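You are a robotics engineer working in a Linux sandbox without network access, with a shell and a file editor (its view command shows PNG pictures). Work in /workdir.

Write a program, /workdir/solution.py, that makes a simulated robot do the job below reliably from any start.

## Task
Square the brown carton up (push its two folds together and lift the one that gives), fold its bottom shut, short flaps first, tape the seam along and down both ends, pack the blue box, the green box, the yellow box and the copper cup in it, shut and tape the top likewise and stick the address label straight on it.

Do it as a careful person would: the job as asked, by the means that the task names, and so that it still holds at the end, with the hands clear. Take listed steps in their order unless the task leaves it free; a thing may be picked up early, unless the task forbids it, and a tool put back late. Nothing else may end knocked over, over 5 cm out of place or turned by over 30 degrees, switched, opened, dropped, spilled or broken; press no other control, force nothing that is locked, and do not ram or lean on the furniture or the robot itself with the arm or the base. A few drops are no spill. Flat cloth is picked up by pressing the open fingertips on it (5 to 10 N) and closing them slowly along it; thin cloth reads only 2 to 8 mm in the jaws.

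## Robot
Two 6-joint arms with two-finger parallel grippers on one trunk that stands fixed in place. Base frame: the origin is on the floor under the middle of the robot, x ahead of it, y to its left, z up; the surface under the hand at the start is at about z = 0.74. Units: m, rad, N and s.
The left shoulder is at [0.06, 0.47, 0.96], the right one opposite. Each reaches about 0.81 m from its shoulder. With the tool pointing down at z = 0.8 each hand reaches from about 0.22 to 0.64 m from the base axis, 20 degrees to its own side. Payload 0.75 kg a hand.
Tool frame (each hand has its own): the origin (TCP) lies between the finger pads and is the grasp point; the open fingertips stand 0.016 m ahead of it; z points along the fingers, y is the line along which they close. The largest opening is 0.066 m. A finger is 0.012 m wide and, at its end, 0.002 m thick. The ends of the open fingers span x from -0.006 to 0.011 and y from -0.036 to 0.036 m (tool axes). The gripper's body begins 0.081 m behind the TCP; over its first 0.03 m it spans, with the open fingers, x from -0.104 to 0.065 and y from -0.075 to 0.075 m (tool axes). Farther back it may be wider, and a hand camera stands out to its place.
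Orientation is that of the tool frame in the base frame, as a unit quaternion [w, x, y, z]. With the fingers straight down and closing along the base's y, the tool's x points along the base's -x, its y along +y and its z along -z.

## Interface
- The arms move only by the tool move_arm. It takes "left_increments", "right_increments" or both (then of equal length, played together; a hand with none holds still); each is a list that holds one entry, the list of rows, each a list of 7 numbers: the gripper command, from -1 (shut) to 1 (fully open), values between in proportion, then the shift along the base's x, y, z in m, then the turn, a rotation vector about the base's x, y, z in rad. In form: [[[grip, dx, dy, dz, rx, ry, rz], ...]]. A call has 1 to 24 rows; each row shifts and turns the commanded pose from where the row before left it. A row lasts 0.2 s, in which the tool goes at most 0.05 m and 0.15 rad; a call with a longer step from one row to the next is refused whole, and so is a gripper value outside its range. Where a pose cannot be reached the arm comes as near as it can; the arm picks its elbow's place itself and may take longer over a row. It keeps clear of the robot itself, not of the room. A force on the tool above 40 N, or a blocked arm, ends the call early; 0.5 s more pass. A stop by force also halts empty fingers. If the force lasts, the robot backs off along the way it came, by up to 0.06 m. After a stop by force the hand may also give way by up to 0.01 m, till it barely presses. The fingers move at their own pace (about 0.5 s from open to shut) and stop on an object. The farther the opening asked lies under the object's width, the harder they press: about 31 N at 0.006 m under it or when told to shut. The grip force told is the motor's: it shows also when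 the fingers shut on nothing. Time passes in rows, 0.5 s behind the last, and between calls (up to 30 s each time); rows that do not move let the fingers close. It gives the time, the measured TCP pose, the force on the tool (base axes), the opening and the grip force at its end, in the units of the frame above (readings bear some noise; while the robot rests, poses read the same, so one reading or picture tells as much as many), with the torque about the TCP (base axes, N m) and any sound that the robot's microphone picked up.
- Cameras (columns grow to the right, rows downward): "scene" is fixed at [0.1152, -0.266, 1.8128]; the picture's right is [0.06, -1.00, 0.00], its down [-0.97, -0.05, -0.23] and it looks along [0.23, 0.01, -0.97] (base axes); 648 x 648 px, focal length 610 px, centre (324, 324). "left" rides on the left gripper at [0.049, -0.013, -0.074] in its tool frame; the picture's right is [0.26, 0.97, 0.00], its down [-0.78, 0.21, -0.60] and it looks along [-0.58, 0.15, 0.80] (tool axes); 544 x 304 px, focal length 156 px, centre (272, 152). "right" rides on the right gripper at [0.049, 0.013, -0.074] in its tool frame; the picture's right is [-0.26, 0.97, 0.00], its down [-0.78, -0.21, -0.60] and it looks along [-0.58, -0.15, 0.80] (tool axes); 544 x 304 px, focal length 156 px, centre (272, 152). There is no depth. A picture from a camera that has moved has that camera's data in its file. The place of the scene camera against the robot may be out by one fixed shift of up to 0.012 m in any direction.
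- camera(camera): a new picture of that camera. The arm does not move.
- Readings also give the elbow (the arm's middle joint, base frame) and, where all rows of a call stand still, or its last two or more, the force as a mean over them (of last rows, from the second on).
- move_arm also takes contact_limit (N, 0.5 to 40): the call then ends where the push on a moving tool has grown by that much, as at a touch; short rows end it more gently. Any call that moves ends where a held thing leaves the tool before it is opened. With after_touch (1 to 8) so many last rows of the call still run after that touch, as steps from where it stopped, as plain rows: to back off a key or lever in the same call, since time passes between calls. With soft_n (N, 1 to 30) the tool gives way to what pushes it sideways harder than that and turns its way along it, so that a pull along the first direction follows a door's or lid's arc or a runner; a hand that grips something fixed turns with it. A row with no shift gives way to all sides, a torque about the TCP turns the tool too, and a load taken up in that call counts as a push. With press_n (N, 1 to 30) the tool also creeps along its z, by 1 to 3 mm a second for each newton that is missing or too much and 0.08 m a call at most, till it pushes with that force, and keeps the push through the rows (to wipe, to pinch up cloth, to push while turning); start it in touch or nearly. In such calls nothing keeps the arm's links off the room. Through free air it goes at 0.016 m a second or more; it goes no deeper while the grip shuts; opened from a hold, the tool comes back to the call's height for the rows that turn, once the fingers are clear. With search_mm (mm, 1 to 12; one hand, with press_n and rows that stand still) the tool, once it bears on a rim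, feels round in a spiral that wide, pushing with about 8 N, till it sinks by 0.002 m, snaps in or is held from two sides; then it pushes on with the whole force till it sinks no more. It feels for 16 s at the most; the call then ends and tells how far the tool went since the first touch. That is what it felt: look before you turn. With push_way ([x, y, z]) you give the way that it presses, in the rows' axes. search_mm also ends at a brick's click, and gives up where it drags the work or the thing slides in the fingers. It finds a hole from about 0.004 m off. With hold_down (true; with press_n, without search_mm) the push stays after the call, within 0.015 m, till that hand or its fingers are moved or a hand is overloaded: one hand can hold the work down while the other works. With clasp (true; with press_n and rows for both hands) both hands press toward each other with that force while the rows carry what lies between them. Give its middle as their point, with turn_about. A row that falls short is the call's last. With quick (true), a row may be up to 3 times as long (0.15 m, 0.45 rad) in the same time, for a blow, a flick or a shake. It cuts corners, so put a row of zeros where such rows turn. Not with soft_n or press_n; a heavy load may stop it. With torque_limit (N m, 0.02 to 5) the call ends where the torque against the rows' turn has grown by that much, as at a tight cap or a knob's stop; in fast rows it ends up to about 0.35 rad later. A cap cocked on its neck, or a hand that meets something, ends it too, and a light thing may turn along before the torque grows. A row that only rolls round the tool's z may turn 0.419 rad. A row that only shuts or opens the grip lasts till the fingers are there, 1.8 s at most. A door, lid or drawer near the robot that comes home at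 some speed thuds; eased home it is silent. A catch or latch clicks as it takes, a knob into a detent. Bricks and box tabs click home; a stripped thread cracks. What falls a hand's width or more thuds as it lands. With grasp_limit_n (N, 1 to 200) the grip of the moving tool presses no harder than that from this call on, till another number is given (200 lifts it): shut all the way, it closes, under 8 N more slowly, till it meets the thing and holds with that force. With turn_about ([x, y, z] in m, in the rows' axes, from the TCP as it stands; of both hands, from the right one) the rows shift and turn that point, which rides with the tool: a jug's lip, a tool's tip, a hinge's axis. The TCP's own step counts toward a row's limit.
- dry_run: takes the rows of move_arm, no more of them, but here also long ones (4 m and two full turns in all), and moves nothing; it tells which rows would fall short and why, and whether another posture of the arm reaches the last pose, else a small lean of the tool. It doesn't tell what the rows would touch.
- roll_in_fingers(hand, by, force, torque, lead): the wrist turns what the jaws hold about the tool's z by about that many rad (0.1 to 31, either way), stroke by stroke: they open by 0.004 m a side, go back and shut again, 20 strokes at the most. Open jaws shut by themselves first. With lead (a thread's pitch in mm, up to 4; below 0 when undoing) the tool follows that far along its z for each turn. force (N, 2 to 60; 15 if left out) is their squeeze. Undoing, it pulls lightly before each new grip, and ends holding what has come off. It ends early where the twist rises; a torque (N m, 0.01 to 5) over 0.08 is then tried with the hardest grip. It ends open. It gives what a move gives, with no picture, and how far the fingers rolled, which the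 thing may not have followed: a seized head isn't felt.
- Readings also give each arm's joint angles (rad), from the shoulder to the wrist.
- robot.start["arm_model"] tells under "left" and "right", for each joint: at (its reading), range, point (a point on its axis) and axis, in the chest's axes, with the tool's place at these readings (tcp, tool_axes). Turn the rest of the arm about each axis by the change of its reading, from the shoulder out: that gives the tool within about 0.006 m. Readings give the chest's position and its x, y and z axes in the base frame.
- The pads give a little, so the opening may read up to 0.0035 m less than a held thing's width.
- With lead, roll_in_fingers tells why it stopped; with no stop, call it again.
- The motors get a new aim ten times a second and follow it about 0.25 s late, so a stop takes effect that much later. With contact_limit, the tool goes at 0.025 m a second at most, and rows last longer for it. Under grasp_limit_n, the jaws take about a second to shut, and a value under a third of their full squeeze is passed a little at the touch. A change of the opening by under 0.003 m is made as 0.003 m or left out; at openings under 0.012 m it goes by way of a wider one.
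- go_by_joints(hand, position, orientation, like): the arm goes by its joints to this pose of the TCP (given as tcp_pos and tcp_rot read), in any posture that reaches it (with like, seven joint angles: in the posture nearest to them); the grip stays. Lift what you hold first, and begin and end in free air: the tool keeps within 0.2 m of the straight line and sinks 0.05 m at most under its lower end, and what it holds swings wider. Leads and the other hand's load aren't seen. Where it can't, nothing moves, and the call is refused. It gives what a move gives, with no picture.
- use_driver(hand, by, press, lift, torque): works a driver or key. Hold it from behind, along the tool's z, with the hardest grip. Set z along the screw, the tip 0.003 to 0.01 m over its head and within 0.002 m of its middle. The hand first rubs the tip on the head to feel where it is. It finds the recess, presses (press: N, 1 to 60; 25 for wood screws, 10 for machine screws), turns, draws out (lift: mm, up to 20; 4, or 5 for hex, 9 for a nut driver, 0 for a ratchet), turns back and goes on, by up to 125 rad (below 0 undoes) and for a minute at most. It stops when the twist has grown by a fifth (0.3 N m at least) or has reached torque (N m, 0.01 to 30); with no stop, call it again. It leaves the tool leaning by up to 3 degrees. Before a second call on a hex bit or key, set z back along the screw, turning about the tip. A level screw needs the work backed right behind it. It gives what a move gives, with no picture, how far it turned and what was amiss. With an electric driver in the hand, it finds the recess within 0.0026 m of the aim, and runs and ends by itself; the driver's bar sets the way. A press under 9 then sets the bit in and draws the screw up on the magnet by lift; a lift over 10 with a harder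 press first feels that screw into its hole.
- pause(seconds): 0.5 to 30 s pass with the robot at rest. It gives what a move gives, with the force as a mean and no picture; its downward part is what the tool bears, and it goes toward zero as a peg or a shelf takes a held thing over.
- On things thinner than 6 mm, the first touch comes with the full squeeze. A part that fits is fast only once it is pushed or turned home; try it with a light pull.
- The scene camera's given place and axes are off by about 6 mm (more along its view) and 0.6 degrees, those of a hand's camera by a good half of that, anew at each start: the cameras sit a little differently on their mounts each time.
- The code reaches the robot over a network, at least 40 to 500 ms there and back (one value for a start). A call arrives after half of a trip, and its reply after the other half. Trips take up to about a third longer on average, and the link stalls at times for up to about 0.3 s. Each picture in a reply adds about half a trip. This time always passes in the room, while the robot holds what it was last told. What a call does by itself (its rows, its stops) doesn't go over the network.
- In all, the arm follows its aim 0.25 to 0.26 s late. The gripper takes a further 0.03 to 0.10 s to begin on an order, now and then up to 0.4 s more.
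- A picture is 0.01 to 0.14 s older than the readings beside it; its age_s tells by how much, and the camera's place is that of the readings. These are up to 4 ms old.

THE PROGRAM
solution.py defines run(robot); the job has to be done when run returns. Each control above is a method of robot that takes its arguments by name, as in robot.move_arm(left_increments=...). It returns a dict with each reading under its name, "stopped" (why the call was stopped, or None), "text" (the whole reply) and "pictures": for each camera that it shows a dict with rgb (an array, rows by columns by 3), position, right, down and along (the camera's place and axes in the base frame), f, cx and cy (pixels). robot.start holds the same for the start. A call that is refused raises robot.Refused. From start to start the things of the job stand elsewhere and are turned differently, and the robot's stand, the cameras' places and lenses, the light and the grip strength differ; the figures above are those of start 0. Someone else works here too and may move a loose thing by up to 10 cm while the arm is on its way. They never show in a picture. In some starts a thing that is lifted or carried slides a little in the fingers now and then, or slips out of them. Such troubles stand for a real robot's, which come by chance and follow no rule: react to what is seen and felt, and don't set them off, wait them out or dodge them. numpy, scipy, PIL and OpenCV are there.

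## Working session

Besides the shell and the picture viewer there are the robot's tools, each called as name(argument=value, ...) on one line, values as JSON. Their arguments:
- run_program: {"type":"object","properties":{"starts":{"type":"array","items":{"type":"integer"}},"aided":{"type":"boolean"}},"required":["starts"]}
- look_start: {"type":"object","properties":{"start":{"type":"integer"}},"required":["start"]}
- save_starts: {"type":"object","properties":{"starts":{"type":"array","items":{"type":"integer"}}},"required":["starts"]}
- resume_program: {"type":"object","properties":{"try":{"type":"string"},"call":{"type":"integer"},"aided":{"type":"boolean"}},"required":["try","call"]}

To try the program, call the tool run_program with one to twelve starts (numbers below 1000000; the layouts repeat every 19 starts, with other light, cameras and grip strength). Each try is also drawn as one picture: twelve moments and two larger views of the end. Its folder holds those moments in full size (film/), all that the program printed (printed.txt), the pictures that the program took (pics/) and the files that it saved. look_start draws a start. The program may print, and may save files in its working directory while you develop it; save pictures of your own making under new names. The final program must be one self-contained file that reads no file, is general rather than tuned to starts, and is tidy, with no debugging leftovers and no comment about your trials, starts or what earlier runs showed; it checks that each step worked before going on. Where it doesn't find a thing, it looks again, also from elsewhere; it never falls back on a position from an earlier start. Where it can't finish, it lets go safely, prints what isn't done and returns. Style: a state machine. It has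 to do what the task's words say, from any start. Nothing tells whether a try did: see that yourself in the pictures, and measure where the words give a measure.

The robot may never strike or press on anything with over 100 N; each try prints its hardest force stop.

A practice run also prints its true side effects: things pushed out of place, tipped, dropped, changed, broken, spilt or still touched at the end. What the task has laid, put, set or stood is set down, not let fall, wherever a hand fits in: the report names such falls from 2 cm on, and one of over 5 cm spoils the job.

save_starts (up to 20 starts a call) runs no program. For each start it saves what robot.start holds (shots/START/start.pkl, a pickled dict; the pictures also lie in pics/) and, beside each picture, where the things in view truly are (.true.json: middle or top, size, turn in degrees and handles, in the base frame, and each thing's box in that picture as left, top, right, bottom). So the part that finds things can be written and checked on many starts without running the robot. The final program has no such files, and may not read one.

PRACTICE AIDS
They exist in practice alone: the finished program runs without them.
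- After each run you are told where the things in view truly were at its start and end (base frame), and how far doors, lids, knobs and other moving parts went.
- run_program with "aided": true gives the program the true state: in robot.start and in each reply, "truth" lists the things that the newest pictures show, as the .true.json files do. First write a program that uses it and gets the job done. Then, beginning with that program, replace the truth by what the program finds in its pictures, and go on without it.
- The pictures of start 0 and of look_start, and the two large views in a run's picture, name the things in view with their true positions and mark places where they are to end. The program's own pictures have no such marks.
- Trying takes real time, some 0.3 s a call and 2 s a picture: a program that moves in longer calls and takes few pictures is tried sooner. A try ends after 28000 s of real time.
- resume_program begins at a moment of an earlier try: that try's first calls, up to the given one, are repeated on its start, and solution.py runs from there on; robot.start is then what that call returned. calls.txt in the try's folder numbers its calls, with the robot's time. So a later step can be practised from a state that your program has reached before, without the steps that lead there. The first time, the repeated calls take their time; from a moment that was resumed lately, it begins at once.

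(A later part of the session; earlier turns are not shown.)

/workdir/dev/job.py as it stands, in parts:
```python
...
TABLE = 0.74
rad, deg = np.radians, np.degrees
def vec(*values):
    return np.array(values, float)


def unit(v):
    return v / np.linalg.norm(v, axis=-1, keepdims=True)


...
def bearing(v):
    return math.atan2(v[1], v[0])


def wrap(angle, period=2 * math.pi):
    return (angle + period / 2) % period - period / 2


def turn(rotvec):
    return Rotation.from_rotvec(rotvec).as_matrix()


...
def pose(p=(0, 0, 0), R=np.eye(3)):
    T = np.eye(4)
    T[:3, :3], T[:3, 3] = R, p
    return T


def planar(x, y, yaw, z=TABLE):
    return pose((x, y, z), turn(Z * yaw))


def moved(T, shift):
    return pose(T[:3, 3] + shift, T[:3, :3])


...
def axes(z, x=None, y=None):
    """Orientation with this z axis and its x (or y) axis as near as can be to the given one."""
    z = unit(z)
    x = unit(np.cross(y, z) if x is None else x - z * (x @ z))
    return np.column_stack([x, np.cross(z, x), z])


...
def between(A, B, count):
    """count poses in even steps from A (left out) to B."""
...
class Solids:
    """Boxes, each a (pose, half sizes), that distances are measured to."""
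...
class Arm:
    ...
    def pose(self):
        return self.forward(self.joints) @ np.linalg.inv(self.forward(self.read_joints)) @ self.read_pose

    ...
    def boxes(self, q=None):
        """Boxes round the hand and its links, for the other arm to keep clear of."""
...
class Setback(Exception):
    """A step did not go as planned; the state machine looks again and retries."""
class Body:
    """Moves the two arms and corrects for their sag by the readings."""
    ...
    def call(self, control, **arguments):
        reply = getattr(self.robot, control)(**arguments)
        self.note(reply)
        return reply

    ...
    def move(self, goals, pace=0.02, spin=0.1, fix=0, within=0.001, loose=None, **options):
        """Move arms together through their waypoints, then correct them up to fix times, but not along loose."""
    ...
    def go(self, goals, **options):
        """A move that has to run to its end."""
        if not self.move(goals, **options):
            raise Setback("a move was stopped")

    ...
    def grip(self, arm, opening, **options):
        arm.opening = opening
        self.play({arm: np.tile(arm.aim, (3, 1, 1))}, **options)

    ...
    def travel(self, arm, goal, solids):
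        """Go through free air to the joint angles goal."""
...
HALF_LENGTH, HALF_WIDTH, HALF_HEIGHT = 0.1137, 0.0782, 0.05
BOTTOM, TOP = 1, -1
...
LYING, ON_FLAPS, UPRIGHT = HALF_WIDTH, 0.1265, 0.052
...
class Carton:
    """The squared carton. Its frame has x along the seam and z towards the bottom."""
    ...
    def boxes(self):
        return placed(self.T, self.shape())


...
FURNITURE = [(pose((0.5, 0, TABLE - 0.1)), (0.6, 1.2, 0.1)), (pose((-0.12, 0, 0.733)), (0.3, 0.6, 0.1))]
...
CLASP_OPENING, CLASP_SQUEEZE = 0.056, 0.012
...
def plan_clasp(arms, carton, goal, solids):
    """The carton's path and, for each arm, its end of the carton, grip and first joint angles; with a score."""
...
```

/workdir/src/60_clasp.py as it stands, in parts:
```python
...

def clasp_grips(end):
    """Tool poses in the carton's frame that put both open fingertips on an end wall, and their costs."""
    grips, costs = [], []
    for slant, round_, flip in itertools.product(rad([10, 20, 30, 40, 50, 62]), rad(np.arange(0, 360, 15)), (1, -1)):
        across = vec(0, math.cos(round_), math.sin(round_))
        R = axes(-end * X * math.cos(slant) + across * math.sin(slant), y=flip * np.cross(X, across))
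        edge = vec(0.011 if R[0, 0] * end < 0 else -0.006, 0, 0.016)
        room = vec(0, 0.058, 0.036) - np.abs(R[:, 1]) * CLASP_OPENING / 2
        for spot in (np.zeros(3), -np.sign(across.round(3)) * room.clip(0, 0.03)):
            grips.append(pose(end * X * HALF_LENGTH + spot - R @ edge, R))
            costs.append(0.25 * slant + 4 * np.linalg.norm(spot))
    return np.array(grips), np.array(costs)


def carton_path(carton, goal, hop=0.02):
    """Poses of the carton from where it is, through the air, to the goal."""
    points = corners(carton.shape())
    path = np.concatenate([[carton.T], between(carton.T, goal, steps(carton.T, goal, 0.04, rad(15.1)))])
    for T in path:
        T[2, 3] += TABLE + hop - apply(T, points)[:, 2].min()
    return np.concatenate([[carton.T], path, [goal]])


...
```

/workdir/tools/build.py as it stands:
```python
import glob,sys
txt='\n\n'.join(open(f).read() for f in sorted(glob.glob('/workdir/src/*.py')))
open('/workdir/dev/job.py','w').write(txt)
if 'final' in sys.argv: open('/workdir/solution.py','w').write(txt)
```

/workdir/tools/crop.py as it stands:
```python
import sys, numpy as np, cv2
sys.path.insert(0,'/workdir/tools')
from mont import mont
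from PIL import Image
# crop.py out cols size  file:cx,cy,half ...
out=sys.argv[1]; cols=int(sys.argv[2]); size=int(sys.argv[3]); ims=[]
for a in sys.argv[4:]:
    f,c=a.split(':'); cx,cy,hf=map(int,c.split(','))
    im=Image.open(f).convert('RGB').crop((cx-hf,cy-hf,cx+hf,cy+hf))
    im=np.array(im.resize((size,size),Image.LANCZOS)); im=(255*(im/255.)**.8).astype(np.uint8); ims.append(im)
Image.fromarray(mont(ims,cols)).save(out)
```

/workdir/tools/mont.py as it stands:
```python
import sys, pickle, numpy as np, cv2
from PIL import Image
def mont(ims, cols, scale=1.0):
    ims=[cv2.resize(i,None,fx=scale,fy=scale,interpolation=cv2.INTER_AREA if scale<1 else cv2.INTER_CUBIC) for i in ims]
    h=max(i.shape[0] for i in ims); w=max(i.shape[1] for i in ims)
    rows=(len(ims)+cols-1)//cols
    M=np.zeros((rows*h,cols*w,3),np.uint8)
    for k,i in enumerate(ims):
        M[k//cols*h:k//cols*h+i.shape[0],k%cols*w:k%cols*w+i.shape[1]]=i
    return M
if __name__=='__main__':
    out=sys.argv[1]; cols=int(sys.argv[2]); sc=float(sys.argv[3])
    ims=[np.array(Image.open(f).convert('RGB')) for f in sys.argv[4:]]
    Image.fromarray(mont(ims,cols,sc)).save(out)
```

```bash
cd /workdir; cat >> src/60_clasp.py <<'E'


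def clasp_and_carry(body, path, plan, solids, still_there):
    """Take the carton between the hands' fingertips, lead it along the path and let go."""

    def hands(T, gap):
        return {arm: T @ moved(grip, X * end * gap) for arm, (end, grip, _) in plan.items()}

    for arm, (_, _, q) in plan.items():
        body.grip(arm, CLASP_OPENING)
        body.travel(arm, q, solids)
    still_there()
    body.go(hands(path[0], 0.012), fix=1)
    body.go(hands(path[0], 0.003), pace=0.005, fix=1, within=0.0015)
    body.go(hands(path[0], -CLASP_SQUEEZE), pace=0.005, fix=1, loose=path[0][:3, 0])
    for T in (moved(path[0], Z * 0.008), *path[1:-1], moved(path[-1], Z * 0.008)):
        body.go(hands(T, -CLASP_SQUEEZE), pace=0.01, fix=1, within=0.002, loose=T[:3, 0])
    body.move(hands(path[-1], -CLASP_SQUEEZE), pace=0.004, fix=1, within=0.002, loose=path[-1][:3, 0])
    body.move(hands(path[-1], 0.008), pace=0.005)
    body.move(hands(moved(path[-1], Z * 0.004), 0.025), pace=0.01, fix=1, within=0.004)
E
python3 tools/build.py; cat > dev/h.py <<'E'
from job import *
import job as J, pickle, time
from PIL import Image
np.set_printoptions(precision=4,suppress=True,linewidth=200)
LOG=open('log.txt','w')
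def log(*a): print(*a,file=LOG,flush=True)
def mm(v): return ','.join(f'{x*1000:.0f}' for x in np.ravel(v))
def ff(v): return ','.join(f'{x:.0f}' for x in v)
class Spy:
    def __init__(s,robot,n=0): s.r=robot; s.n=n; s.truth={}; s.start=robot.start; s.Refused=robot.Refused; s.take(robot.start)
    def take(s,r):
        for t in r.get('truth') or []: s.truth[t['name']]=t
    def __getattr__(s,name):
        def f(**k):
            s.n+=1; r=getattr(s.r,name)(**k); s.take(r); s.last=r
            if r.get('stopped') or 'out of reach' in r['text']: log('  !',s.n,name,(r.get('stopped') or '')[:90],[l[:170] for l in r['text'].split('\n') if 'out of reach' in l])
            if 'heard' in r['text']: log('   ',s.n,[l for l in r['text'].split('\n') if 'heard' in l])
            return r
        return f
def shot(b,name=None,cam='scene'):
    b.robot.truth={k:v for k,v in b.robot.truth.items() if not k.startswith('brown')}
    r=b.call('camera',camera=cam); P=r['pictures'][cam]
    if name: Image.fromarray(P['rgb']).save(f'p_{name}.png'); pickle.dump(dict(P=P,truth=r.get('truth'),q={a.side:a.read_joints for a in b.arms},w={a.side:a.width for a in b.arms}),open(f'p_{name}.pkl','wb'))
    return P
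def cent(b,tag=''):
    log(b.robot.n,tag,' '.join(f"{''.join(w[0] if w!='back' else 'k' for w in n.split()[2:]) or 'c'}({mm(t['centre'])})"+(f"={t['now']:.0f}" if 'now' in t else f"y{t['yaw']:.0f}t{t['tilt']}") for n,t in sorted(b.robot.truth.items()) if 'carton' in n and 'centre' in t))
def things(b,tag=''):
    log(b.robot.n,tag,' '.join(f"{n.split()[0]}({mm(t['centre'])})y{t['yaw']:.0f}t{t['tilt']}" for n,t in sorted(b.robot.truth.items()) if n.split()[0] in('blue','green','yellow','copper','address')))
def st(b,a,tag=''): log(b.robot.n,tag,a.side[0],'p',mm(a.pose[:3,3]),'e',mm(a.pose[:3,3]-a.aim[:3,3]),'lead',mm(a.lead[:3]),'F',ff(a.force),'w',mm([a.width]))
def ck(b,name,**extra):
    r=b.robot; b.robot=None; pickle.dump((b,r.n,r.truth,extra),open(f'ck_{name}.pkl','wb')); b.robot=r; log('CK',name,r.n)
def load(robot,f):
    b,n,truth,extra=pickle.load(open('/workdir/runs/'+f,'rb')); b.robot=Spy(robot,n); b.robot.truth=truth; return b,extra
def tbox(b,*names):
    return [(planar(*t['centre'][:2],rad(t['yaw']),t['centre'][2]),np.array(t['size'])/2) for n,t in b.robot.truth.items() if n in names]
ITEMS=('blue box','green box','yellow box','copper cup')
def K(x,y,yaw,roll):
    z={0:ON_FLAPS,90:LYING,-90:LYING,180:UPRIGHT}[roll]
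    return planar(x,y,rad(yaw),TABLE+z)@pose(R=turn(X*rad(roll)))
def true_carton(b,T):
    """shift/turn the expected pose T onto the truth (front wall or other walls)"""
    Tt=b.robot.truth; W={k:vec(*Tt['brown carton '+k+' wall']['centre']) for k in('left','right','back') if 'brown carton '+k+' wall' in Tt}
    if 'brown carton' in Tt: W['front']=vec(*Tt['brown carton']['centre']); yaw=rad(Tt['brown carton']['yaw'])
    else: yaw=bearing(W['right']-W['left'])
    T=planar(0,0,wrap(yaw-bearing(T[:3,0]),math.pi),0)@T; out=[]
    for k,c in W.items():
        offs=[s*T[:3,0]*.112 for s in(1,-1)] if k in('left','right') else [s*T[:3,1]*.0765 for s in(1,-1)]
        out.append([c-o for o in offs])
    best=min(itertools.product(*out),key=lambda cs:np.std(cs,0).sum()); T[:3,3]=np.mean(best,0); return T
E
cat > solution.py <<'E'
import sys; sys.path.insert(0,'/workdir/dev')
from h import *
def run(robot):
    s=Spy(robot,505); s.start=s.pause(seconds=.5); b=Body(s); b.left.opening=.03; b.right.opening=.05
    shot(b); cent(b)
    env=FURNITURE+tbox(b,*ITEMS,'label feeder')+[(pose((.37,-.617,.769)),(.16,.065,.029)),(pose((.68,-.2,.87),turn(Y*.35)),(.03,.22,.16))]
    c=Carton(K(.371,-.217,-49,0)); c.short[BOTTOM]=c.long[BOTTOM]=math.pi/2
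    for nm,goals in (('b',[K(.38,-.23,y,-90) for y in(-65,-85)]),('c',[K(.36,-.24,y,180) for y in(-42,-65,-85)]),('d',[K(.36,-.24,-42,180)])):
        if nm=='d' and abs(deg(bearing(c.T[:3,0]))+42)<5: break
        P=[plan_clasp(b.arms,c,g,Solids(env)) for g in goals]; log([round(p[0],2) for p in P]); sc,path,plan=max(P,key=lambda p:p[0])
        for a in b.arms: log(a.side,'slant',round(deg(math.acos(abs(plan[a][1][0,2])))),plan[a][2])
        try: clasp_and_carry(b,path,plan,Solids(env)+c.boxes(),lambda:shot(b,nm+'0'))
        except Setback as e: log('SETBACK',e); shot(b,nm); cent(b); return
        shot(b,nm); cent(b); c.T=true_carton(b,path[-1]); log('goal',mm(path[-1][:3,3]),'is',mm(c.T[:3,3]),deg(bearing(c.T[:3,0]))); ck(b,nm,c=c,env=env)
E
```

```text
(no output)
```

resume_program(try="062_start6", call=505, aided=true)

```text
start 6: the program ran to its end; ended at 639 s after 31 calls; force stops 1, the hardest at 40 N; side effects: spares carton right is still touched; spares carton front top is still touched; spares carton is still touched; picture: runs/064_start6/film.png
truly, at the start (base frame, m): brown carton middle [0.404, -0.076, 0.742], turned -85.0 degrees; blue box middle [0.508, 0.161, 0.756], turned -2.0 degrees; brown carton inside top [0.359, -0.08, 0.818], turned -85.0 degrees; green box middle [0.279, 0.096, 0.754], turned -139.0 degrees; yellow box middle [0.394, 0.172, 0.752], turned 152.0 degrees; copper cup middle [0.222, 0.193, 0.761], turned -90.0 degrees; address label middle [0.4, 0.306, 0.815], turned -93.0 degrees; brown carton left bottom flap middle [0.316, -0.048, 0.748], turned to 0.0 degrees (shut 90.0, open 0.0); brown carton front bottom flap middle [0.315, -0.084, 0.742], turned to 0.0 degrees (shut 90.0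, open 0.0); brown carton left wall middle [0.401, -0.041, 0.748], turned to 2.0 degrees (shut 90.0, open 0.0); label feeder middle [0.426, 0.305, 0.777], turned -93.0 degrees; brown carton back bottom flap middle [0.328, -0.233, 0.751], turned to 0.0 degrees (shut 90.0, open 0.0); brown carton back wall middle [0.416, -0.225, 0.751], turned to 178.0 degrees (shut 90.0, open 0.0); brown carton left top flap middle [0.486, -0.034, 0.748], turned to 0.0 degrees (shut 90.0, open 0.0); brown carton front top flap middle [0.492, -0.069, 0.742], turned to 0.0 degrees (shut 90.0, open 0.0); brown carton back top flap middle [0.505, -0.218, 0.751], turned to 0.0 degrees (shut 90.0, open 0.0)
truly, at the end (base frame, m): brown carton middle [0.437, -0.189, 0.896], turned -64.0 degrees; blue box middle [0.508, 0.161, 0.756], turned -2.0 degrees; green box middle [0.279, 0.096, 0.754], turned -139.0 degrees; yellow box middle [0.394, 0.172, 0.752], turned 152.0 degrees; copper cup middle [0.222, 0.193, 0.761], turned -90.0 degrees; address label middle [0.4, 0.306, 0.815], turned -93.0 degrees; brown carton right top flap middle [0.41, -0.325, 0.818], turned to 1.0 degrees (shut 90.0, open 0.0); brown carton right wall middle [0.487, -0.289, 0.82], turned to 90.1 degrees (shut 90.0, open 0.0); brown carton front top flap middle [0.357, -0.228, 0.894], turned to 1.0 degrees (shut 90.0, open 0.0); brown carton left top flap middle [0.313, -0.124, 0.818], turned to -0.0 degrees (shut 90.0, open 0.0); brown carton left wall middle [0.39, -0.088, 0.819], turned to 90.1 degrees (shut 90.0, open 0.0); brown carton front bottom flap middle [0.483, -0.167, 0.859], turned to 90.1 degrees (shut 90.0, open 0.0); brown carton back top flap middle [0.36, -0.226, 0.742], turned to 1.5 degrees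 (shut 90.0, open 0.0); brown carton back wall middle [0.44, -0.188, 0.743], turned to 89.9 degrees (shut 90.0, open 0.0); red tape gun middle [0.367, -0.617, 0.769], turned 1.0 degrees; leaflet middle [0.725, -0.08, 0.873], turned -82.0 degrees
truly, parts that move: brown carton left bottom flap turns from 90 (shut) to 0 (open) degrees: 0 at the start, 0 to 90 on the way, 89.9 at the end; brown carton front bottom flap turns from 90 (shut) to 0 (open) degrees: 0 at the start, 0 to 90.1 on the way, 90.1 at the end; brown carton left wall turns from 90 (shut) to 0 (open) degrees: 2 at the start, 2 to 90.1 on the way, 90.1 at the end; brown carton back bottom flap turns from 90 (shut) to 0 (open) degrees: 0 at the start, 0 to 90.3 on the way, 90.2 at the end; brown carton back wall turns from 90 (shut) to 0 (open) degrees: 178 at the start, 89.9 to 178 on the way, 89.9 at the end; brown carton left top flap turns from 90 (shut) to 0 (open) degrees: 0 at the start, 0 to 0 on the way, -0 at the end; brown carton front top flap turns from 90 (shut) to 0 (open) degrees: 0 at the start, 0 to 7.7 on the way, 1 at the end; brown carton back top flap turns from 90 (shut) to 0 (open) degrees: 0 at the start, 0 to 1.7 on the way, 1.5 at the end
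```

```bash
cd /workdir; cd $(ls -d runs/*|tail -1); pwd; cat log.txt; cat printed.txt | tail -5; python3 ../../tools/crop.py ../../view/a.png 4 350 $(for f in p_b0 p_b p_c0 p_c; do [ -f $f.png ] && echo $f.png:450,300,200; done)
```

```text
/workdir/runs/064_start6
507  c(313,-267,866)y-49t90 kbf(400,-191,917)=90 fbf(342,-242,917)=90 ftf(317,-264,778)=6 lbf(323,-161,913)=90 lw(298,-132,866)=90 rbf(419,-272,913)=90 rw(445,-301,866)=90
[np.float64(0.52), np.float64(0.22)]
left slant 50 [ 1.4483  0.7975  1.1865 -0.9544  0.9782  0.8889]
right slant 30 [-0.1349  0.8948  1.5744  1.3115  1.7721 -0.9248]
  ! 535 move_arm stopped in row 1 (left hand): the force on the tool passed its limit at 40 N (the readings []
SETBACK a move was stopped
536  c(437,-189,896)y-64t179 ktf(360,-226,742)=2 fbf(483,-167,859)=90 ftf(357,-228,894)=1 ltf(313,-124,818)=-0 lw(390,-88,819)=90 rtf(410,-325,818)=1
```

View /workdir/view/a.png

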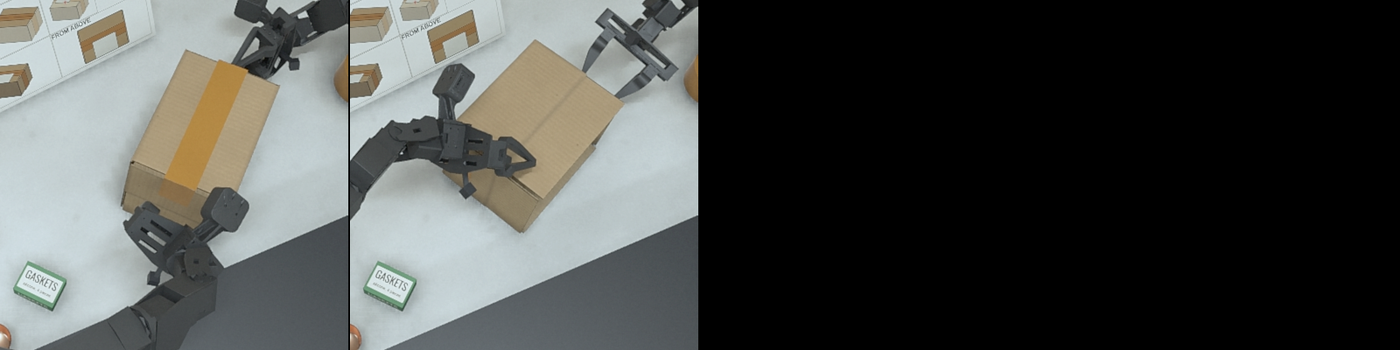

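```bash
cd /workdir; cat >> dev/h.py <<'E'
def trace(b,fn):
    """call fn after every Body.move"""
    m=Body.move
    def move(s,*a,**k):
        r=m(s,*a,**k); fn(); return r
    Body.move=move; return lambda:setattr(Body,'move',m)
E
python3 - <<'E'
s=open('/workdir/solution.py').read()
s=s.replace("        try: clasp","""        def f():
            shot(b); Tt=b.robot.truth; g=lambda k:vec(*Tt['brown carton '+k]['centre']) if 'brown carton '+k in Tt else np.full(3,np.nan)
            u=unit(b.right.tip-b.left.tip)
            log(b.robot.n,'span',mm([np.linalg.norm(b.right.tip-b.left.tip)]),*[f"| {a.side[0]} tip {mm(a.tip)} e {mm(a.pose[:3,3]-a.aim[:3,3])} lead {mm(a.lead[:3])} Fu {a.force@u:.0f} wall {mm(g(a.side+' wall'))}" for a in b.arms])
        un=trace(b,f)
        try: clasp""").replace("        shot(b,nm); cent(b); c.T","        un(); shot(b,nm); cent(b); c.T")
open('/workdir/solution.py','w').write(s)
E
```

```text
(no output)
```

resume_program(try="062_start6", call=505, aided=true)

```text
start 6: the program ran to its end; ended at 641 s after 42 calls; force stops 1, the hardest at 43 N; side effects: spares carton right top is still touched; spares carton front top is still touched; picture: runs/065_start6/film.png
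truly, at the start (base frame, m): brown carton middle [0.404, -0.076, 0.742], turned -85.0 degrees; blue box middle [0.508, 0.161, 0.756], turned -2.0 degrees; brown carton inside top [0.359, -0.08, 0.818], turned -85.0 degrees; green box middle [0.279, 0.096, 0.754], turned -139.0 degrees; yellow box middle [0.394, 0.172, 0.752], turned 152.0 degrees; copper cup middle [0.222, 0.193, 0.761], turned -90.0 degrees; address label middle [0.4, 0.306, 0.815], turned -93.0 degrees; brown carton left bottom flap middle [0.316, -0.048, 0.748], turned to 0.0 degrees (shut 90.0, open 0.0); brown carton front bottom flap middle [0.315, -0.084, 0.742], turned to 0.0 degrees (shut 90.0, open 0.0); brown carton left wall middle [0.401, -0.041, 0.748], turned to 2.0 degrees (shut 90.0, open 0.0); label feeder middle [0.426, 0.305, 0.777], turned -93.0 degrees; brown carton back bottom flap middle [0.328, -0.233, 0.751], turned to 0.0 degrees (shut 90.0, open 0.0); brown carton back wall middle [0.416, -0.225, 0.751], turned to 178.0 degrees (shut 90.0, open 0.0); brown carton left top flap middle [0.486, -0.034, 0.748], turned to 0.0 degrees (shut 90.0, open 0.0); brown carton front top flap middle [0.492, -0.069, 0.742], turned to 0.0 degrees (shut 90.0, open 0.0); brown carton back top flap middle [0.505, -0.218, 0.751], turned to 0.0 degrees (shut 90.0, open 0.0)
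truly, at the end (base frame, m): brown carton middle [0.449, -0.187, 0.896], turned -68.0 degrees; blue box middle [0.508, 0.161, 0.756], turned -2.0 degrees; green box middle [0.279, 0.096, 0.754], turned -139.0 degrees; yellow box middle [0.394, 0.172, 0.752], turned 152.0 degrees; copper cup middle [0.222, 0.193, 0.761], turned -90.0 degrees; address label middle [0.4, 0.306, 0.815], turned -93.0 degrees; brown carton right top flap middle [0.412, -0.321, 0.819], turned to 0.5 degrees (shut 90.0, open 0.0); brown carton right wall middle [0.491, -0.289, 0.819], turned to 91.0 degrees (shut 90.0, open 0.0); brown carton front top flap middle [0.367, -0.221, 0.894], turned to 2.1 degrees (shut 90.0, open 0.0); brown carton left top flap middle [0.327, -0.115, 0.819], turned to -0.0 degrees (shut 90.0, open 0.0); brown carton left wall middle [0.405, -0.083, 0.819], turned to 91.0 degrees (shut 90.0, open 0.0); brown carton left bottom flap middle [0.463, -0.1, 0.818], turned to 89.9 degrees (shut 90.0, open 0.0); brown carton front bottom flap middle [0.495, -0.168, 0.857], turned to 90.1 degrees (shut 90.0, open 0.0); brown carton back top flap middle [0.365, -0.219, 0.743], turned to 1.1 degrees (shut 90.0, open 0.0); brown carton back wall middle [0.447, -0.185, 0.742], turned to 89.0 degrees (shut 90.0, open 0.0); red tape gun middle [0.367, -0.617, 0.769], turned 1.0 degrees
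truly, parts that move: brown carton left bottom flap turns from 90 (shut) to 0 (open) degrees: 0 at the start, 0 to 90 on the way, 89.9 at the end; brown carton front bottom flap turns from 90 (shut) to 0 (open) degrees: 0 at the start, 0 to 90.1 on the way, 90.1 at the end; brown carton left wall turns from 90 (shut) to 0 (open) degrees: 2 at the start, 2 to 91 on the way, 91 at the end; brown carton back bottom flap turns from 90 (shut) to 0 (open) degrees: 0 at the start, 0 to 90.3 on the way, 90.2 at the end; brown carton back wall turns from 90 (shut) to 0 (open) degrees: 178 at the start, 89 to 178 on the way, 89 at the end; brown carton left top flap turns from 90 (shut) to 0 (open) degrees: 0 at the start, 0 to 0 on the way, -0 at the end; brown carton front top flap turns from 90 (shut) to 0 (open) degrees: 0 at the start, -0.2 to 15.5 on the way, 2.1 at the end; brown carton back top flap turns from 90 (shut) to 0 (open) degrees: 0 at the start, 0 to 3.6 on the way, 1.1 at the end
```

```bash
cd /workdir; cd $(ls -d runs/*|tail -1); pwd; cat log.txt | tail -n +2; cat printed.txt | tail -5
```

```text
/workdir/runs/065_start6
[np.float64(0.52), np.float64(0.22)]
left slant 50 [ 1.4483  0.7975  1.1865 -0.9544  0.9782  0.8889]
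right slant 30 [-0.1349  0.8948  1.5744  1.3115  1.7721 -0.9248]
517 span 258 | l tip 288,-117,860 e 1,-2,-1 lead 3,-4,9 Fu -13 wall 298,-132,866 | r tip 460,-309,859 e -2,1,-8 lead 3,2,10 Fu 7 wall 445,-301,866
520 span 242 | l tip 293,-123,860 e 1,-2,-1 lead 3,-2,10 Fu -3 wall 295,-129,866 | r tip 456,-303,866 e 0,1,-1 lead 3,2,16 Fu 7 wall 442,-297,869
523 span 242 | l tip 295,-126,842 e -7,7,-19 lead 7,2,20 Fu 3 wall 302,-125,866 | r tip 455,-305,874 e 9,-13,8 lead 3,2,11 Fu 9 wall 442,-299,877
526 span 241 | l tip 295,-124,859 e -7,9,-10 lead 6,1,45 Fu -18 wall 301,-125,867 | r tip 455,-304,875 e 9,-12,0 lead 3,2,11 Fu 19 wall 442,-298,878
529 span 241 | l tip 294,-127,878 e -8,6,-3 lead 6,1,45 Fu 2 wall 300,-128,879 | r tip 456,-305,885 e 11,-13,-1 lead 3,2,11 Fu 23 wall 444,-299,888
532 span 240 | l tip 301,-125,901 e -4,8,-0 lead 11,6,43 Fu 4 wall 306,-127,900 | r tip 455,-309,899 e 11,-13,-0 lead 2,1,13 Fu 22 wall 445,-302,902
535 span 239 | l tip 306,-126,912 e -3,8,0 lead 10,5,43 Fu -8 wall 312,-126,908 | r tip 452,-314,904 e 10,-13,-1 lead 2,1,13 Fu 23 wall 445,-306,907
537 span 237 | l tip 310,-126,915 e -3,7,1 lead 10,5,43 Fu 3 wall 335,-114,886 | r tip 448,-319,903 e 10,-12,-1 lead 2,1,13 Fu 23 wall nan,nan,nan
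540 span 215 | l tip 319,-130,924 e 2,4,17 lead 1,1,23 Fu -8 wall 401,-71,818 | r tip 434,-309,895 e -1,2,0 lead 3,2,14 Fu 7 wall nan,nan,nan
543 span 214 | l tip 319,-134,908 e -2,-1,17 lead 1,2,0 Fu -18 wall 399,-72,820 | r tip 431,-315,883 e -0,2,4 lead 3,2,10 Fu 0 wall nan,nan,nan
  ! 545 move_arm stopped in row 1 (left hand): the force on the tool passed its limit at 43 N (the readings []
546 span 218 | l tip 331,-141,916 e 0,0,0 lead 0,0,0 Fu 9 wall 410,-81,821 | r tip 430,-325,857 e 0,0,0 lead 0,0,0 Fu 8 wall nan,nan,nan
SETBACK a move was stopped
547  c(449,-187,896)y-68t180 ktf(365,-219,743)=1 fbf(495,-168,857)=90 ftf(367,-221,895)=2 ltf(327,-115,819)=-0 lw(406,-83,819)=91 rtf(412,-321,819)=0
```

```bash
cd /workdir/runs/065_start6; ls pics | tail -30 | tr '\n' ' '; f=($(ls pics/*scene.png | tail -n 8)); python3 ../../tools/crop.py ../../view/a.png 4 380 ${f[0]}:450,300,170 ${f[1]}:450,300,170 ${f[2]}:450,300,170 ${f[3]}:450,300,170
```

```text
573_right.json 573_right.png 575_scene.json 575_scene.png 582_scene.json 582_scene.png 585_scene.json 585_scene.png 588_scene.json 588_scene.png 591_scene.json 591_scene.png 594_scene.json 594_scene.png 597_scene.json 597_scene.png 600_scene.json 600_scene.png 603_scene.json 603_scene.png 605_scene.json 605_scene.png 608_scene.json 608_scene.png 611_scene.json 611_scene.png 614_scene.json 614_scene.png 615_scene.json 615_scene.png 
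```

View /workdir/view/a.png

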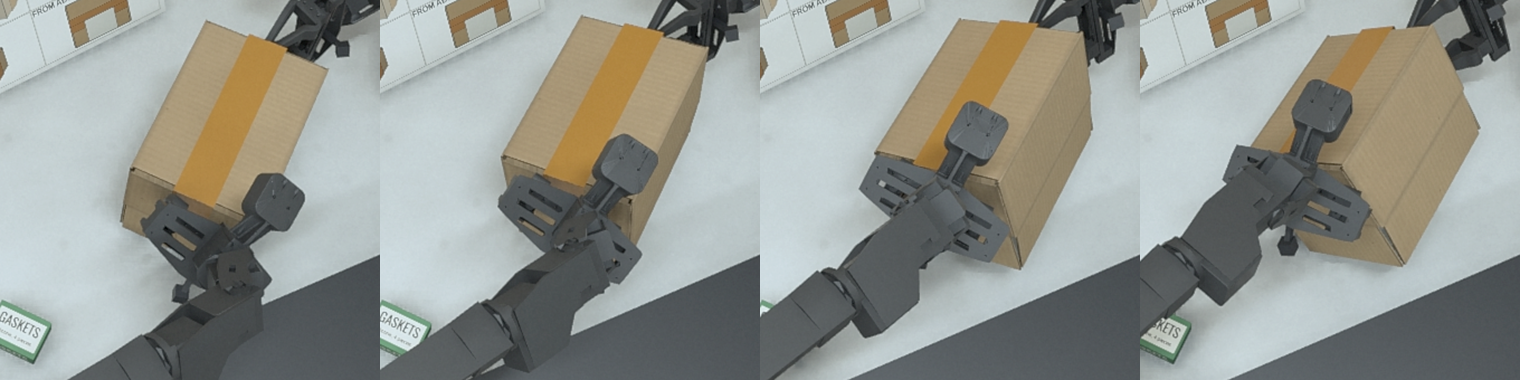

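```bash
cd /workdir
python3 - <<'E'
s=open('/workdir/src/60_clasp.py').read()
a=s.index('CLASP_OPENING'); b=s.index('def carton_path')
s=s[:a]+'''CLASP_OPENING, CLASP_SQUEEZE = 0.024, 0.009


def clasp_grips(end, up):
    """Tool poses in the carton's frame that put the fingertips on an end wall, near its edge that will be up; and their costs."""
    grips, costs = [], []
    for slant, round_, flip in itertools.product(rad([10, 20, 30, 40]), rad(np.arange(0, 360, 15)), (1, -1)):
        across = vec(0, math.cos(round_), math.sin(round_))
        R = axes(-end * X * math.cos(slant) + across * math.sin(slant), y=flip * np.cross(X, across))
        edge = vec(0.011 if R[0, 0] * end < 0 else -0.006, 0, 0.016)
        grips.append(pose(end * X * HALF_LENGTH + up * vec(0, 0.045, 0.024) - R @ edge, R))
        costs.append(0.6 * slant)
    return np.array(grips), np.array(costs)


'''+s[b:]
s=s.replace('clasp_grips(end)\n','clasp_grips(end, goal[2, :3])\n')
open('/workdir/src/60_clasp.py','w').write(s)
E
python3 tools/build.py; cat > solution.py <<'E'
import sys; sys.path.insert(0,'/workdir/dev')
from h import *
def run(robot):
    s=Spy(robot,505); s.start=s.pause(seconds=.5); b=Body(s); b.left.opening=.03; b.right.opening=.05
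    shot(b); cent(b)
    env=FURNITURE+tbox(b,*ITEMS,'label feeder')+[(pose((.37,-.617,.769)),(.16,.065,.029)),(pose((.68,-.2,.87),turn(Y*.35)),(.03,.22,.16))]
    c=Carton(K(.371,-.217,-49,0)); c.short[BOTTOM]=c.long[BOTTOM]=math.pi/2
    for nm,goals in (('b',[K(.41,-.22,y,-90) for y in(-65,-85)]),('c',[K(.36,-.22,y,0) for y in(-42,-65,-85)]),('d',[K(.41,-.22,y,-90) for y in(-65,-85)])):
        P=[plan_clasp(b.arms,c,g,Solids(env)) for g in goals]; log([round(float(p[0]),2) for p in P]); sc,path,plan=max(P,key=lambda p:p[0])
        for a in b.arms: log(a.side,'slant',round(deg(math.acos(abs(plan[a][1][0,2])))),plan[a][2])
        def f():
            shot(b); Tt=b.robot.truth; g=lambda k:vec(*Tt['brown carton '+k]['centre']) if 'brown carton '+k in Tt else np.full(3,np.nan)
            u=unit(b.right.tip-b.left.tip); Tn=b.right.aim@np.linalg.inv(plan[b.right][1])
            log(b.robot.n,'span',mm([np.linalg.norm(b.right.tip-b.left.tip)]),'roll',round(deg(math.acos(np.clip(Tn[2,2],-1,1)))),Tt.get('brown carton',{}).get('tilt'),*[f"| {a.side[0]} ez {mm(a.pose[2:3,3]-a.aim[2:3,3])} Fu {a.force@u:.0f} tip-wall {mm(Tn[:3,:3].T@(a.tip-g(a.side+' wall')))}" for a in b.arms])
        un=trace(b,f)
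        try: clasp_and_carry(b,path,plan,Solids(env)+c.boxes(),lambda:shot(b,nm+'0'))
        except Setback as e: log('SETBACK',e); shot(b,nm); cent(b); return
        un(); shot(b,nm); c.T=true_carton(b,path[-1]); log('goal',mm(path[-1][:3,3]),'is',mm(c.T[:3,3]),deg(bearing(c.T[:3,0]))); ck(b,nm,c=c,env=env)
E
```

```text
(no output)
```

resume_program(try="062_start6", call=505, aided=true)

```text
start 6: the program ran to its end; ended at 644 s after 47 calls; force stops 1, the hardest at 40 N; side effects: spares carton right is still touched; spares carton front top is still touched; picture: runs/066_start6/film.png
truly, at the start (base frame, m): brown carton middle [0.404, -0.076, 0.742], turned -85.0 degrees; blue box middle [0.508, 0.161, 0.756], turned -2.0 degrees; brown carton inside top [0.359, -0.08, 0.818], turned -85.0 degrees; green box middle [0.279, 0.096, 0.754], turned -139.0 degrees; yellow box middle [0.394, 0.172, 0.752], turned 152.0 degrees; copper cup middle [0.222, 0.193, 0.761], turned -90.0 degrees; address label middle [0.4, 0.306, 0.815], turned -93.0 degrees; brown carton left bottom flap middle [0.316, -0.048, 0.748], turned to 0.0 degrees (shut 90.0, open 0.0); brown carton front bottom flap middle [0.315, -0.084, 0.742], turned to 0.0 degrees (shut 90.0, open 0.0); brown carton left wall middle [0.401, -0.041, 0.748], turned to 2.0 degrees (shut 90.0, open 0.0); label feeder middle [0.426, 0.305, 0.777], turned -93.0 degrees; brown carton back bottom flap middle [0.328, -0.233, 0.751], turned to 0.0 degrees (shut 90.0, open 0.0); brown carton back wall middle [0.416, -0.225, 0.751], turned to 178.0 degrees (shut 90.0, open 0.0); brown carton left top flap middle [0.486, -0.034, 0.748], turned to 0.0 degrees (shut 90.0,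 open 0.0); brown carton front top flap middle [0.492, -0.069, 0.742], turned to 0.0 degrees (shut 90.0, open 0.0); brown carton back top flap middle [0.505, -0.218, 0.751], turned to 0.0 degrees (shut 90.0, open 0.0)
truly, at the end (base frame, m): brown carton middle [0.458, -0.192, 0.896], turned -75.0 degrees; blue box middle [0.508, 0.161, 0.756], turned -2.0 degrees; green box middle [0.279, 0.096, 0.754], turned -139.0 degrees; yellow box middle [0.394, 0.172, 0.752], turned 152.0 degrees; copper cup middle [0.222, 0.193, 0.761], turned -90.0 degrees; address label middle [0.4, 0.306, 0.815], turned -93.0 degrees; brown carton right wall middle [0.488, -0.3, 0.819], turned to 90.1 degrees (shut 90.0, open 0.0); brown carton right top flap middle [0.406, -0.322, 0.819], turned to 0.0 degrees (shut 90.0, open 0.0); brown carton front top flap middle [0.373, -0.216, 0.892], turned to 5.8 degrees (shut 90.0, open 0.0); brown carton left top flap middle [0.347, -0.107, 0.818], turned to -0.0 degrees (shut 90.0, open 0.0); brown carton right bottom flap middle [0.523, -0.251, 0.819], turned to 89.9 degrees (shut 90.0, open 0.0); brown carton left wall middle [0.429, -0.084, 0.819], turned to 90.1 degrees (shut 90.0, open 0.0); brown carton front bottom flap middle [0.507, -0.179, 0.858], turned to 90.1 degrees (shut 90.0, open 0.0); brown carton back wall middle [0.458, -0.192, 0.742], turned to 89.9 degrees (shut 90.0, open 0.0); brown carton back top flap middle [0.373, -0.216, 0.743], turned to 1.3 degrees (shut 90.0, open 0.0); red tape gun middle [0.367, -0.617, 0.769], turned 1.0 degrees
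truly, parts that move: brown carton left bottom flap turns from 90 (shut) to 0 (open) degrees: 0 at the start, 0 to 90 on the way, 89.9 at the end; brown carton front bottom flap turns from 90 (shut) to 0 (open) degrees: 0 at the start, 0 to 90.1 on the way, 90.1 at the end; brown carton left wall turns from 90 (shut) to 0 (open) degrees: 2 at the start, 2 to 90.1 on the way, 90.1 at the end; brown carton back bottom flap turns from 90 (shut) to 0 (open) degrees: 0 at the start, 0 to 90.3 on the way, 90.2 at the end; brown carton back wall turns from 90 (shut) to 0 (open) degrees: 178 at the start, 89.9 to 178 on the way, 89.9 at the end; brown carton left top flap turns from 90 (shut) to 0 (open) degrees: 0 at the start, 0 to 0 on the way, -0 at the end; brown carton front top flap turns from 90 (shut) to 0 (open) degrees: 0 at the start, 0 to 9.8 on the way, 5.8 at the end; brown carton back top flap turns from 90 (shut) to 0 (open) degrees: 0 at the start, 0 to 1.3 on the way, 1.3 at the end
```

```bash
cd /workdir; cd $(ls -d runs/*|tail -1); pwd; cat log.txt | tail -n +2; cat printed.txt | tail -5
```

```text
/workdir/runs/066_start6
[0.37, 0.03]
left slant 40 [ 1.5248  0.8283  1.2136 -1.1634  0.9146  1.0994]
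right slant 20 [-0.1678  0.8648  1.5608  1.0866  1.8466 -0.7015]
516 span 258 roll 0 90 | l ez -5 Fu -10 tip-wall -20,-41,-10 | r ez -6 Fu 7 tip-wall 14,-39,-7
519 span 241 roll 0 90 | l ez -2 Fu -13 tip-wall -7,-43,-7 | r ez -0 Fu 8 tip-wall 12,-38,-7
522 span 241 roll 0 90 | l ez -14 Fu -3 tip-wall -6,-53,-19 | r ez 8 Fu 10 tip-wall 10,-39,-6
525 span 240 roll 0 90 | l ez -4 Fu 1 tip-wall -7,-52,-3 | r ez 1 Fu 14 tip-wall 10,-39,-6
528 span 240 roll 0 91 | l ez -4 Fu 1 tip-wall -6,-50,-4 | r ez 2 Fu 23 tip-wall 9,-39,-6
531 span 239 roll 13 104 | l ez -3 Fu 1 tip-wall -8,-50,-2 | r ez 1 Fu 20 tip-wall 8,-41,-5
533 span 238 roll 26 117 | l ez 1 Fu -3 tip-wall -6,-49,-3 | r ez 0 Fu 20 tip-wall nan,nan,nan
536 span 237 roll 39 130 | l ez 3 Fu -14 tip-wall -5,-49,1 | r ez -2 Fu 15 tip-wall nan,nan,nan
539 span 218 roll 52 180 | l ez 4 Fu 6 tip-wall -2,-167,-5 | r ez 1 Fu -2 tip-wall 4,-112,39
542 span 219 roll 64 180 | l ez -1 Fu -6 tip-wall 4,-143,-39 | r ez 2 Fu 0 tip-wall 8,-106,16
545 span 220 roll 77 180 | l ez -2 Fu 2 tip-wall 12,-107,-61 | r ez 0 Fu -5 tip-wall 15,-87,-6
548 span 215 roll 90 180 | l ez 26 Fu -22 tip-wall 16,-88,-77 | r ez -0 Fu -6 tip-wall nan,nan,nan
  ! 550 move_arm stopped in row 1 (left hand): the force on the tool passed its limit at 40 N (the readings []
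551 span 211 roll 90 180 | l ez 0 Fu 11 tip-wall 18,-91,-79 | r ez -1 Fu 1 tip-wall nan,nan,nan
SETBACK a move was stopped
552  c(458,-192,896)y-75t180 ktf(373,-216,743)=1 kw(458,-192,742)=90 fbf(507,-179,858)=90 ftf(373,-216,892)=6 ltf(347,-107,818)=-0 lw(429,-84,819)=90 rtf(406,-322,819)=0
```

```bash
cd /workdir; python3 - <<'E'
s=open('/workdir/solution.py').read()
s=s.replace("        un=trace(b,f)","""        if nm=='c': return
        path=np.concatenate([path[:5],between(path[4],path[5],6),between(path[5],path[6],3),path[7:]])
        def f2():
            f(); shot(b,f'l{b.robot.n}','left'); log('    q',b.left.read_joints,b.right.read_joints,'e',mm(b.left.pose[:3,3]-b.left.aim[:3,3]),mm(b.right.pose[:3,3]-b.right.aim[:3,3]),'F',ff(b.left.force),ff(b.right.force))
            if b.robot.truth.get('brown carton',{}).get('tilt',0)>170: raise Setback('lost')
        un=trace(b,f2)""")
open('/workdir/solution.py','w').write(s)
E
```

```text
(no output)
```

resume_program(try="062_start6", call=505, aided=true)

```text
start 6: the program ran to its end; ended at 643 s after 57 calls; force stops 0; side effects: none; picture: runs/067_start6/film.png
truly, at the start (base frame, m): brown carton middle [0.404, -0.076, 0.742], turned -85.0 degrees; blue box middle [0.508, 0.161, 0.756], turned -2.0 degrees; brown carton inside top [0.359, -0.08, 0.818], turned -85.0 degrees; green box middle [0.279, 0.096, 0.754], turned -139.0 degrees; yellow box middle [0.394, 0.172, 0.752], turned 152.0 degrees; copper cup middle [0.222, 0.193, 0.761], turned -90.0 degrees; address label middle [0.4, 0.306, 0.815], turned -93.0 degrees; brown carton left bottom flap middle [0.316, -0.048, 0.748], turned to 0.0 degrees (shut 90.0, open 0.0); brown carton front bottom flap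 middle [0.315, -0.084, 0.742], turned to 0.0 degrees (shut 90.0, open 0.0); brown carton left wall middle [0.401, -0.041, 0.748], turned to 2.0 degrees (shut 90.0, open 0.0); label feeder middle [0.426, 0.305, 0.777], turned -93.0 degrees; brown carton back bottom flap middle [0.328, -0.233, 0.751], turned to 0.0 degrees (shut 90.0, open 0.0); brown carton back wall middle [0.416, -0.225, 0.751], turned to 178.0 degrees (shut 90.0, open 0.0); brown carton left top flap middle [0.486, -0.034, 0.748], turned to 0.0 degrees (shut 90.0, open 0.0); brown carton front top flap middle [0.492, -0.069, 0.742], turned to 0.0 degrees (shut 90.0, open 0.0); brown carton back top flap middle [0.505, -0.218, 0.751], turned to 0.0 degrees (shut 90.0, open 0.0)
truly, at the end (base frame, m): brown carton middle [0.441, -0.175, 0.895], turned -55.0 degrees; blue box middle [0.508, 0.161, 0.756], turned -2.0 degrees; green box middle [0.279, 0.096, 0.754], turned -139.0 degrees; yellow box middle [0.394, 0.172, 0.752], turned 152.0 degrees; copper cup middle [0.222, 0.193, 0.761], turned -90.0 degrees; address label middle [0.4, 0.306, 0.815], turned -93.0 degrees; brown carton right top flap middle [0.437, -0.315, 0.819], turned to 0.0 degrees (shut 90.0, open 0.0); brown carton front top flap middle [0.369, -0.226, 0.891], turned to 6.1 degrees (shut 90.0, open 0.0); brown carton left top flap middle [0.307, -0.133, 0.818], turned to -0.0 degrees (shut 90.0, open 0.0); brown carton right wall middle [0.506, -0.266, 0.818], turned to 90.0 degrees (shut 90.0, open 0.0); brown carton left wall middle [0.376, -0.084, 0.818], turned to 90.0 degrees (shut 90.0, open 0.0); brown carton front bottom flap middle [0.482, -0.146, 0.857], turned to 90.1 degrees (shut 90.0, open 0.0); brown carton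 back top flap middle [0.369, -0.226, 0.742], turned to 1.0 degrees (shut 90.0, open 0.0); brown carton back wall middle [0.441, -0.175, 0.742], turned to 90.0 degrees (shut 90.0, open 0.0); red tape gun middle [0.367, -0.617, 0.769], turned 1.0 degrees; leaflet middle [0.725, -0.08, 0.873], turned -82.0 degrees
truly, parts that move: brown carton left bottom flap turns from 90 (shut) to 0 (open) degrees: 0 at the start, 0 to 90 on the way, 89.8 at the end; brown carton front bottom flap turns from 90 (shut) to 0 (open) degrees: 0 at the start, 0 to 90.1 on the way, 90.1 at the end; brown carton left wall turns from 90 (shut) to 0 (open) degrees: 2 at the start, 2 to 90.1 on the way, 90 at the end; brown carton back bottom flap turns from 90 (shut) to 0 (open) degrees: 0 at the start, 0 to 90.3 on the way, 90.1 at the end; brown carton back wall turns from 90 (shut) to 0 (open) degrees: 178 at the start, 90 to 178 on the way, 90 at the end; brown carton left top flap turns from 90 (shut) to 0 (open) degrees: 0 at the start, 0 to 0 on the way, -0 at the end; brown carton front top flap turns from 90 (shut) to 0 (open) degrees: 0 at the start, 0 to 6.1 on the way, 6.1 at the end; brown carton back top flap turns from 90 (shut) to 0 (open) degrees: 0 at the start, 0 to 1 on the way, 1 at the end
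```

```bash
cd /workdir; cd $(ls -d runs/*|tail -1); pwd; cat log.txt | tail -n +11 | head -26; cat printed.txt | tail -5; python3 ../../tools/mont.py ../../view/a.png 2 1.2 $(ls p_l*.png | tail -4)
```

```text
/workdir/runs/067_start6
528 span 240 roll 0 90 | l ez -9 Fu -17 tip-wall -6,-47,-7 | r ez -1 Fu 17 tip-wall 10,-38,-4
    q [ 1.496  0.909  1.051 -1.089  0.944  0.967] [-0.136  0.801  1.665  1.103  1.801 -0.74 ] e -6,8,-9 7,-9,-1 F -8,14,-7 13,-11,-4
532 span 240 roll 0 90 | l ez -4 Fu 1 tip-wall -7,-49,-0 | r ez -1 Fu 18 tip-wall 10,-39,-3
    q [ 1.501  0.881  1.049 -1.089  0.946  0.97 ] [-0.138  0.773  1.667  1.108  1.813 -0.709] e -8,6,-4 8,-9,-1 F -10,-10,-4 13,-12,-5
536 span 239 roll 13 103 | l ez -1 Fu -1 tip-wall -6,-51,1 | r ez -1 Fu 21 tip-wall 9,-42,-2
    q [ 1.424  0.733  1.155 -0.894  0.764  0.901] [-0.143  0.703  1.67   1.098  1.812 -0.431] e -5,5,-1 9,-11,-1 F -7,-5,-4 18,-13,-5
540 span 238 roll 26 116 | l ez 3 Fu 1 tip-wall -5,-51,3 | r ez -1 Fu 16 tip-wall nan,nan,nan
    q [ 1.337  0.634  1.227 -0.635  0.6    0.778] [-0.143  0.653  1.658  1.075  1.805 -0.155] e -3,5,3 9,-12,-1 F -6,-5,1 8,-13,-6
544 span 236 roll 39 129 | l ez -0 Fu -6 tip-wall -4,-49,1 | r ez -1 Fu 15 tip-wall nan,nan,nan
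    q [ 1.229  0.583  1.285 -0.201  0.464  0.475] [-0.136  0.635  1.627  1.047  1.805  0.106] e 1,6,-0 8,-12,-1 F -4,4,-2 8,-13,-6
547 span 237 roll 41 131 | l ez 1 Fu 3 tip-wall -5,-53,-3 | r ez -1 Fu 17 tip-wall nan,nan,nan
    q [ 1.223  0.581  1.286 -0.127  0.452  0.428] [-0.133  0.634  1.621  1.042  1.805  0.148] e -4,3,1 7,-12,-1 F -3,-6,1 10,-14,-6
550 span 237 roll 43 133 | l ez 1 Fu 3 tip-wall -5,-53,-2 | r ez -0 Fu 16 tip-wall nan,nan,nan
    q [ 1.204  0.578  1.293 -0.03   0.44   0.344] [-0.133  0.634  1.616  1.037  1.805  0.188] e -3,3,1 7,-12,-0 F -2,-5,1 9,-13,-6
553 span 236 roll 45 135 | l ez 1 Fu 3 tip-wall -5,-51,-2 | r ez 0 Fu 16 tip-wall nan,nan,nan
    q [1.185 0.576 1.302 0.079 0.428 0.262] [-0.131  0.634  1.611  1.03   1.805  0.225] e -2,3,1 6,-13,0 F -1,-4,0 9,-14,-4
556 span 236 roll 47 137 | l ez 1 Fu 5 tip-wall -5,-53,-1 | r ez 1 Fu 14 tip-wall nan,nan,nan
    q [1.164 0.572 1.312 0.197 0.417 0.164] [-0.129  0.632  1.602  1.023  1.805  0.265] e -1,4,1 7,-13,1 F 0,-5,-0 5,-13,-5
560 span 218 roll 49 180 | l ez 4 Fu 6 tip-wall 6,-149,23 | r ez 4 Fu 3 tip-wall nan,nan,nan
    q [1.136 0.571 1.321 0.286 0.394 0.087] [-0.089  0.632  1.593  1.028  1.808  0.312] e 8,6,4 2,2,4 F 3,-5,-3 6,0,-1
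SETBACK lost
562  c(441,-175,895)y-55t180 ktf(369,-226,742)=1 kw(441,-175,742)=90 fbf(482,-146,857)=90 ftf(369,-226,891)=6 ltf(307,-133,818)=-0 lw(376,-84,818)=90 rtf(437,-315,819)=0
```

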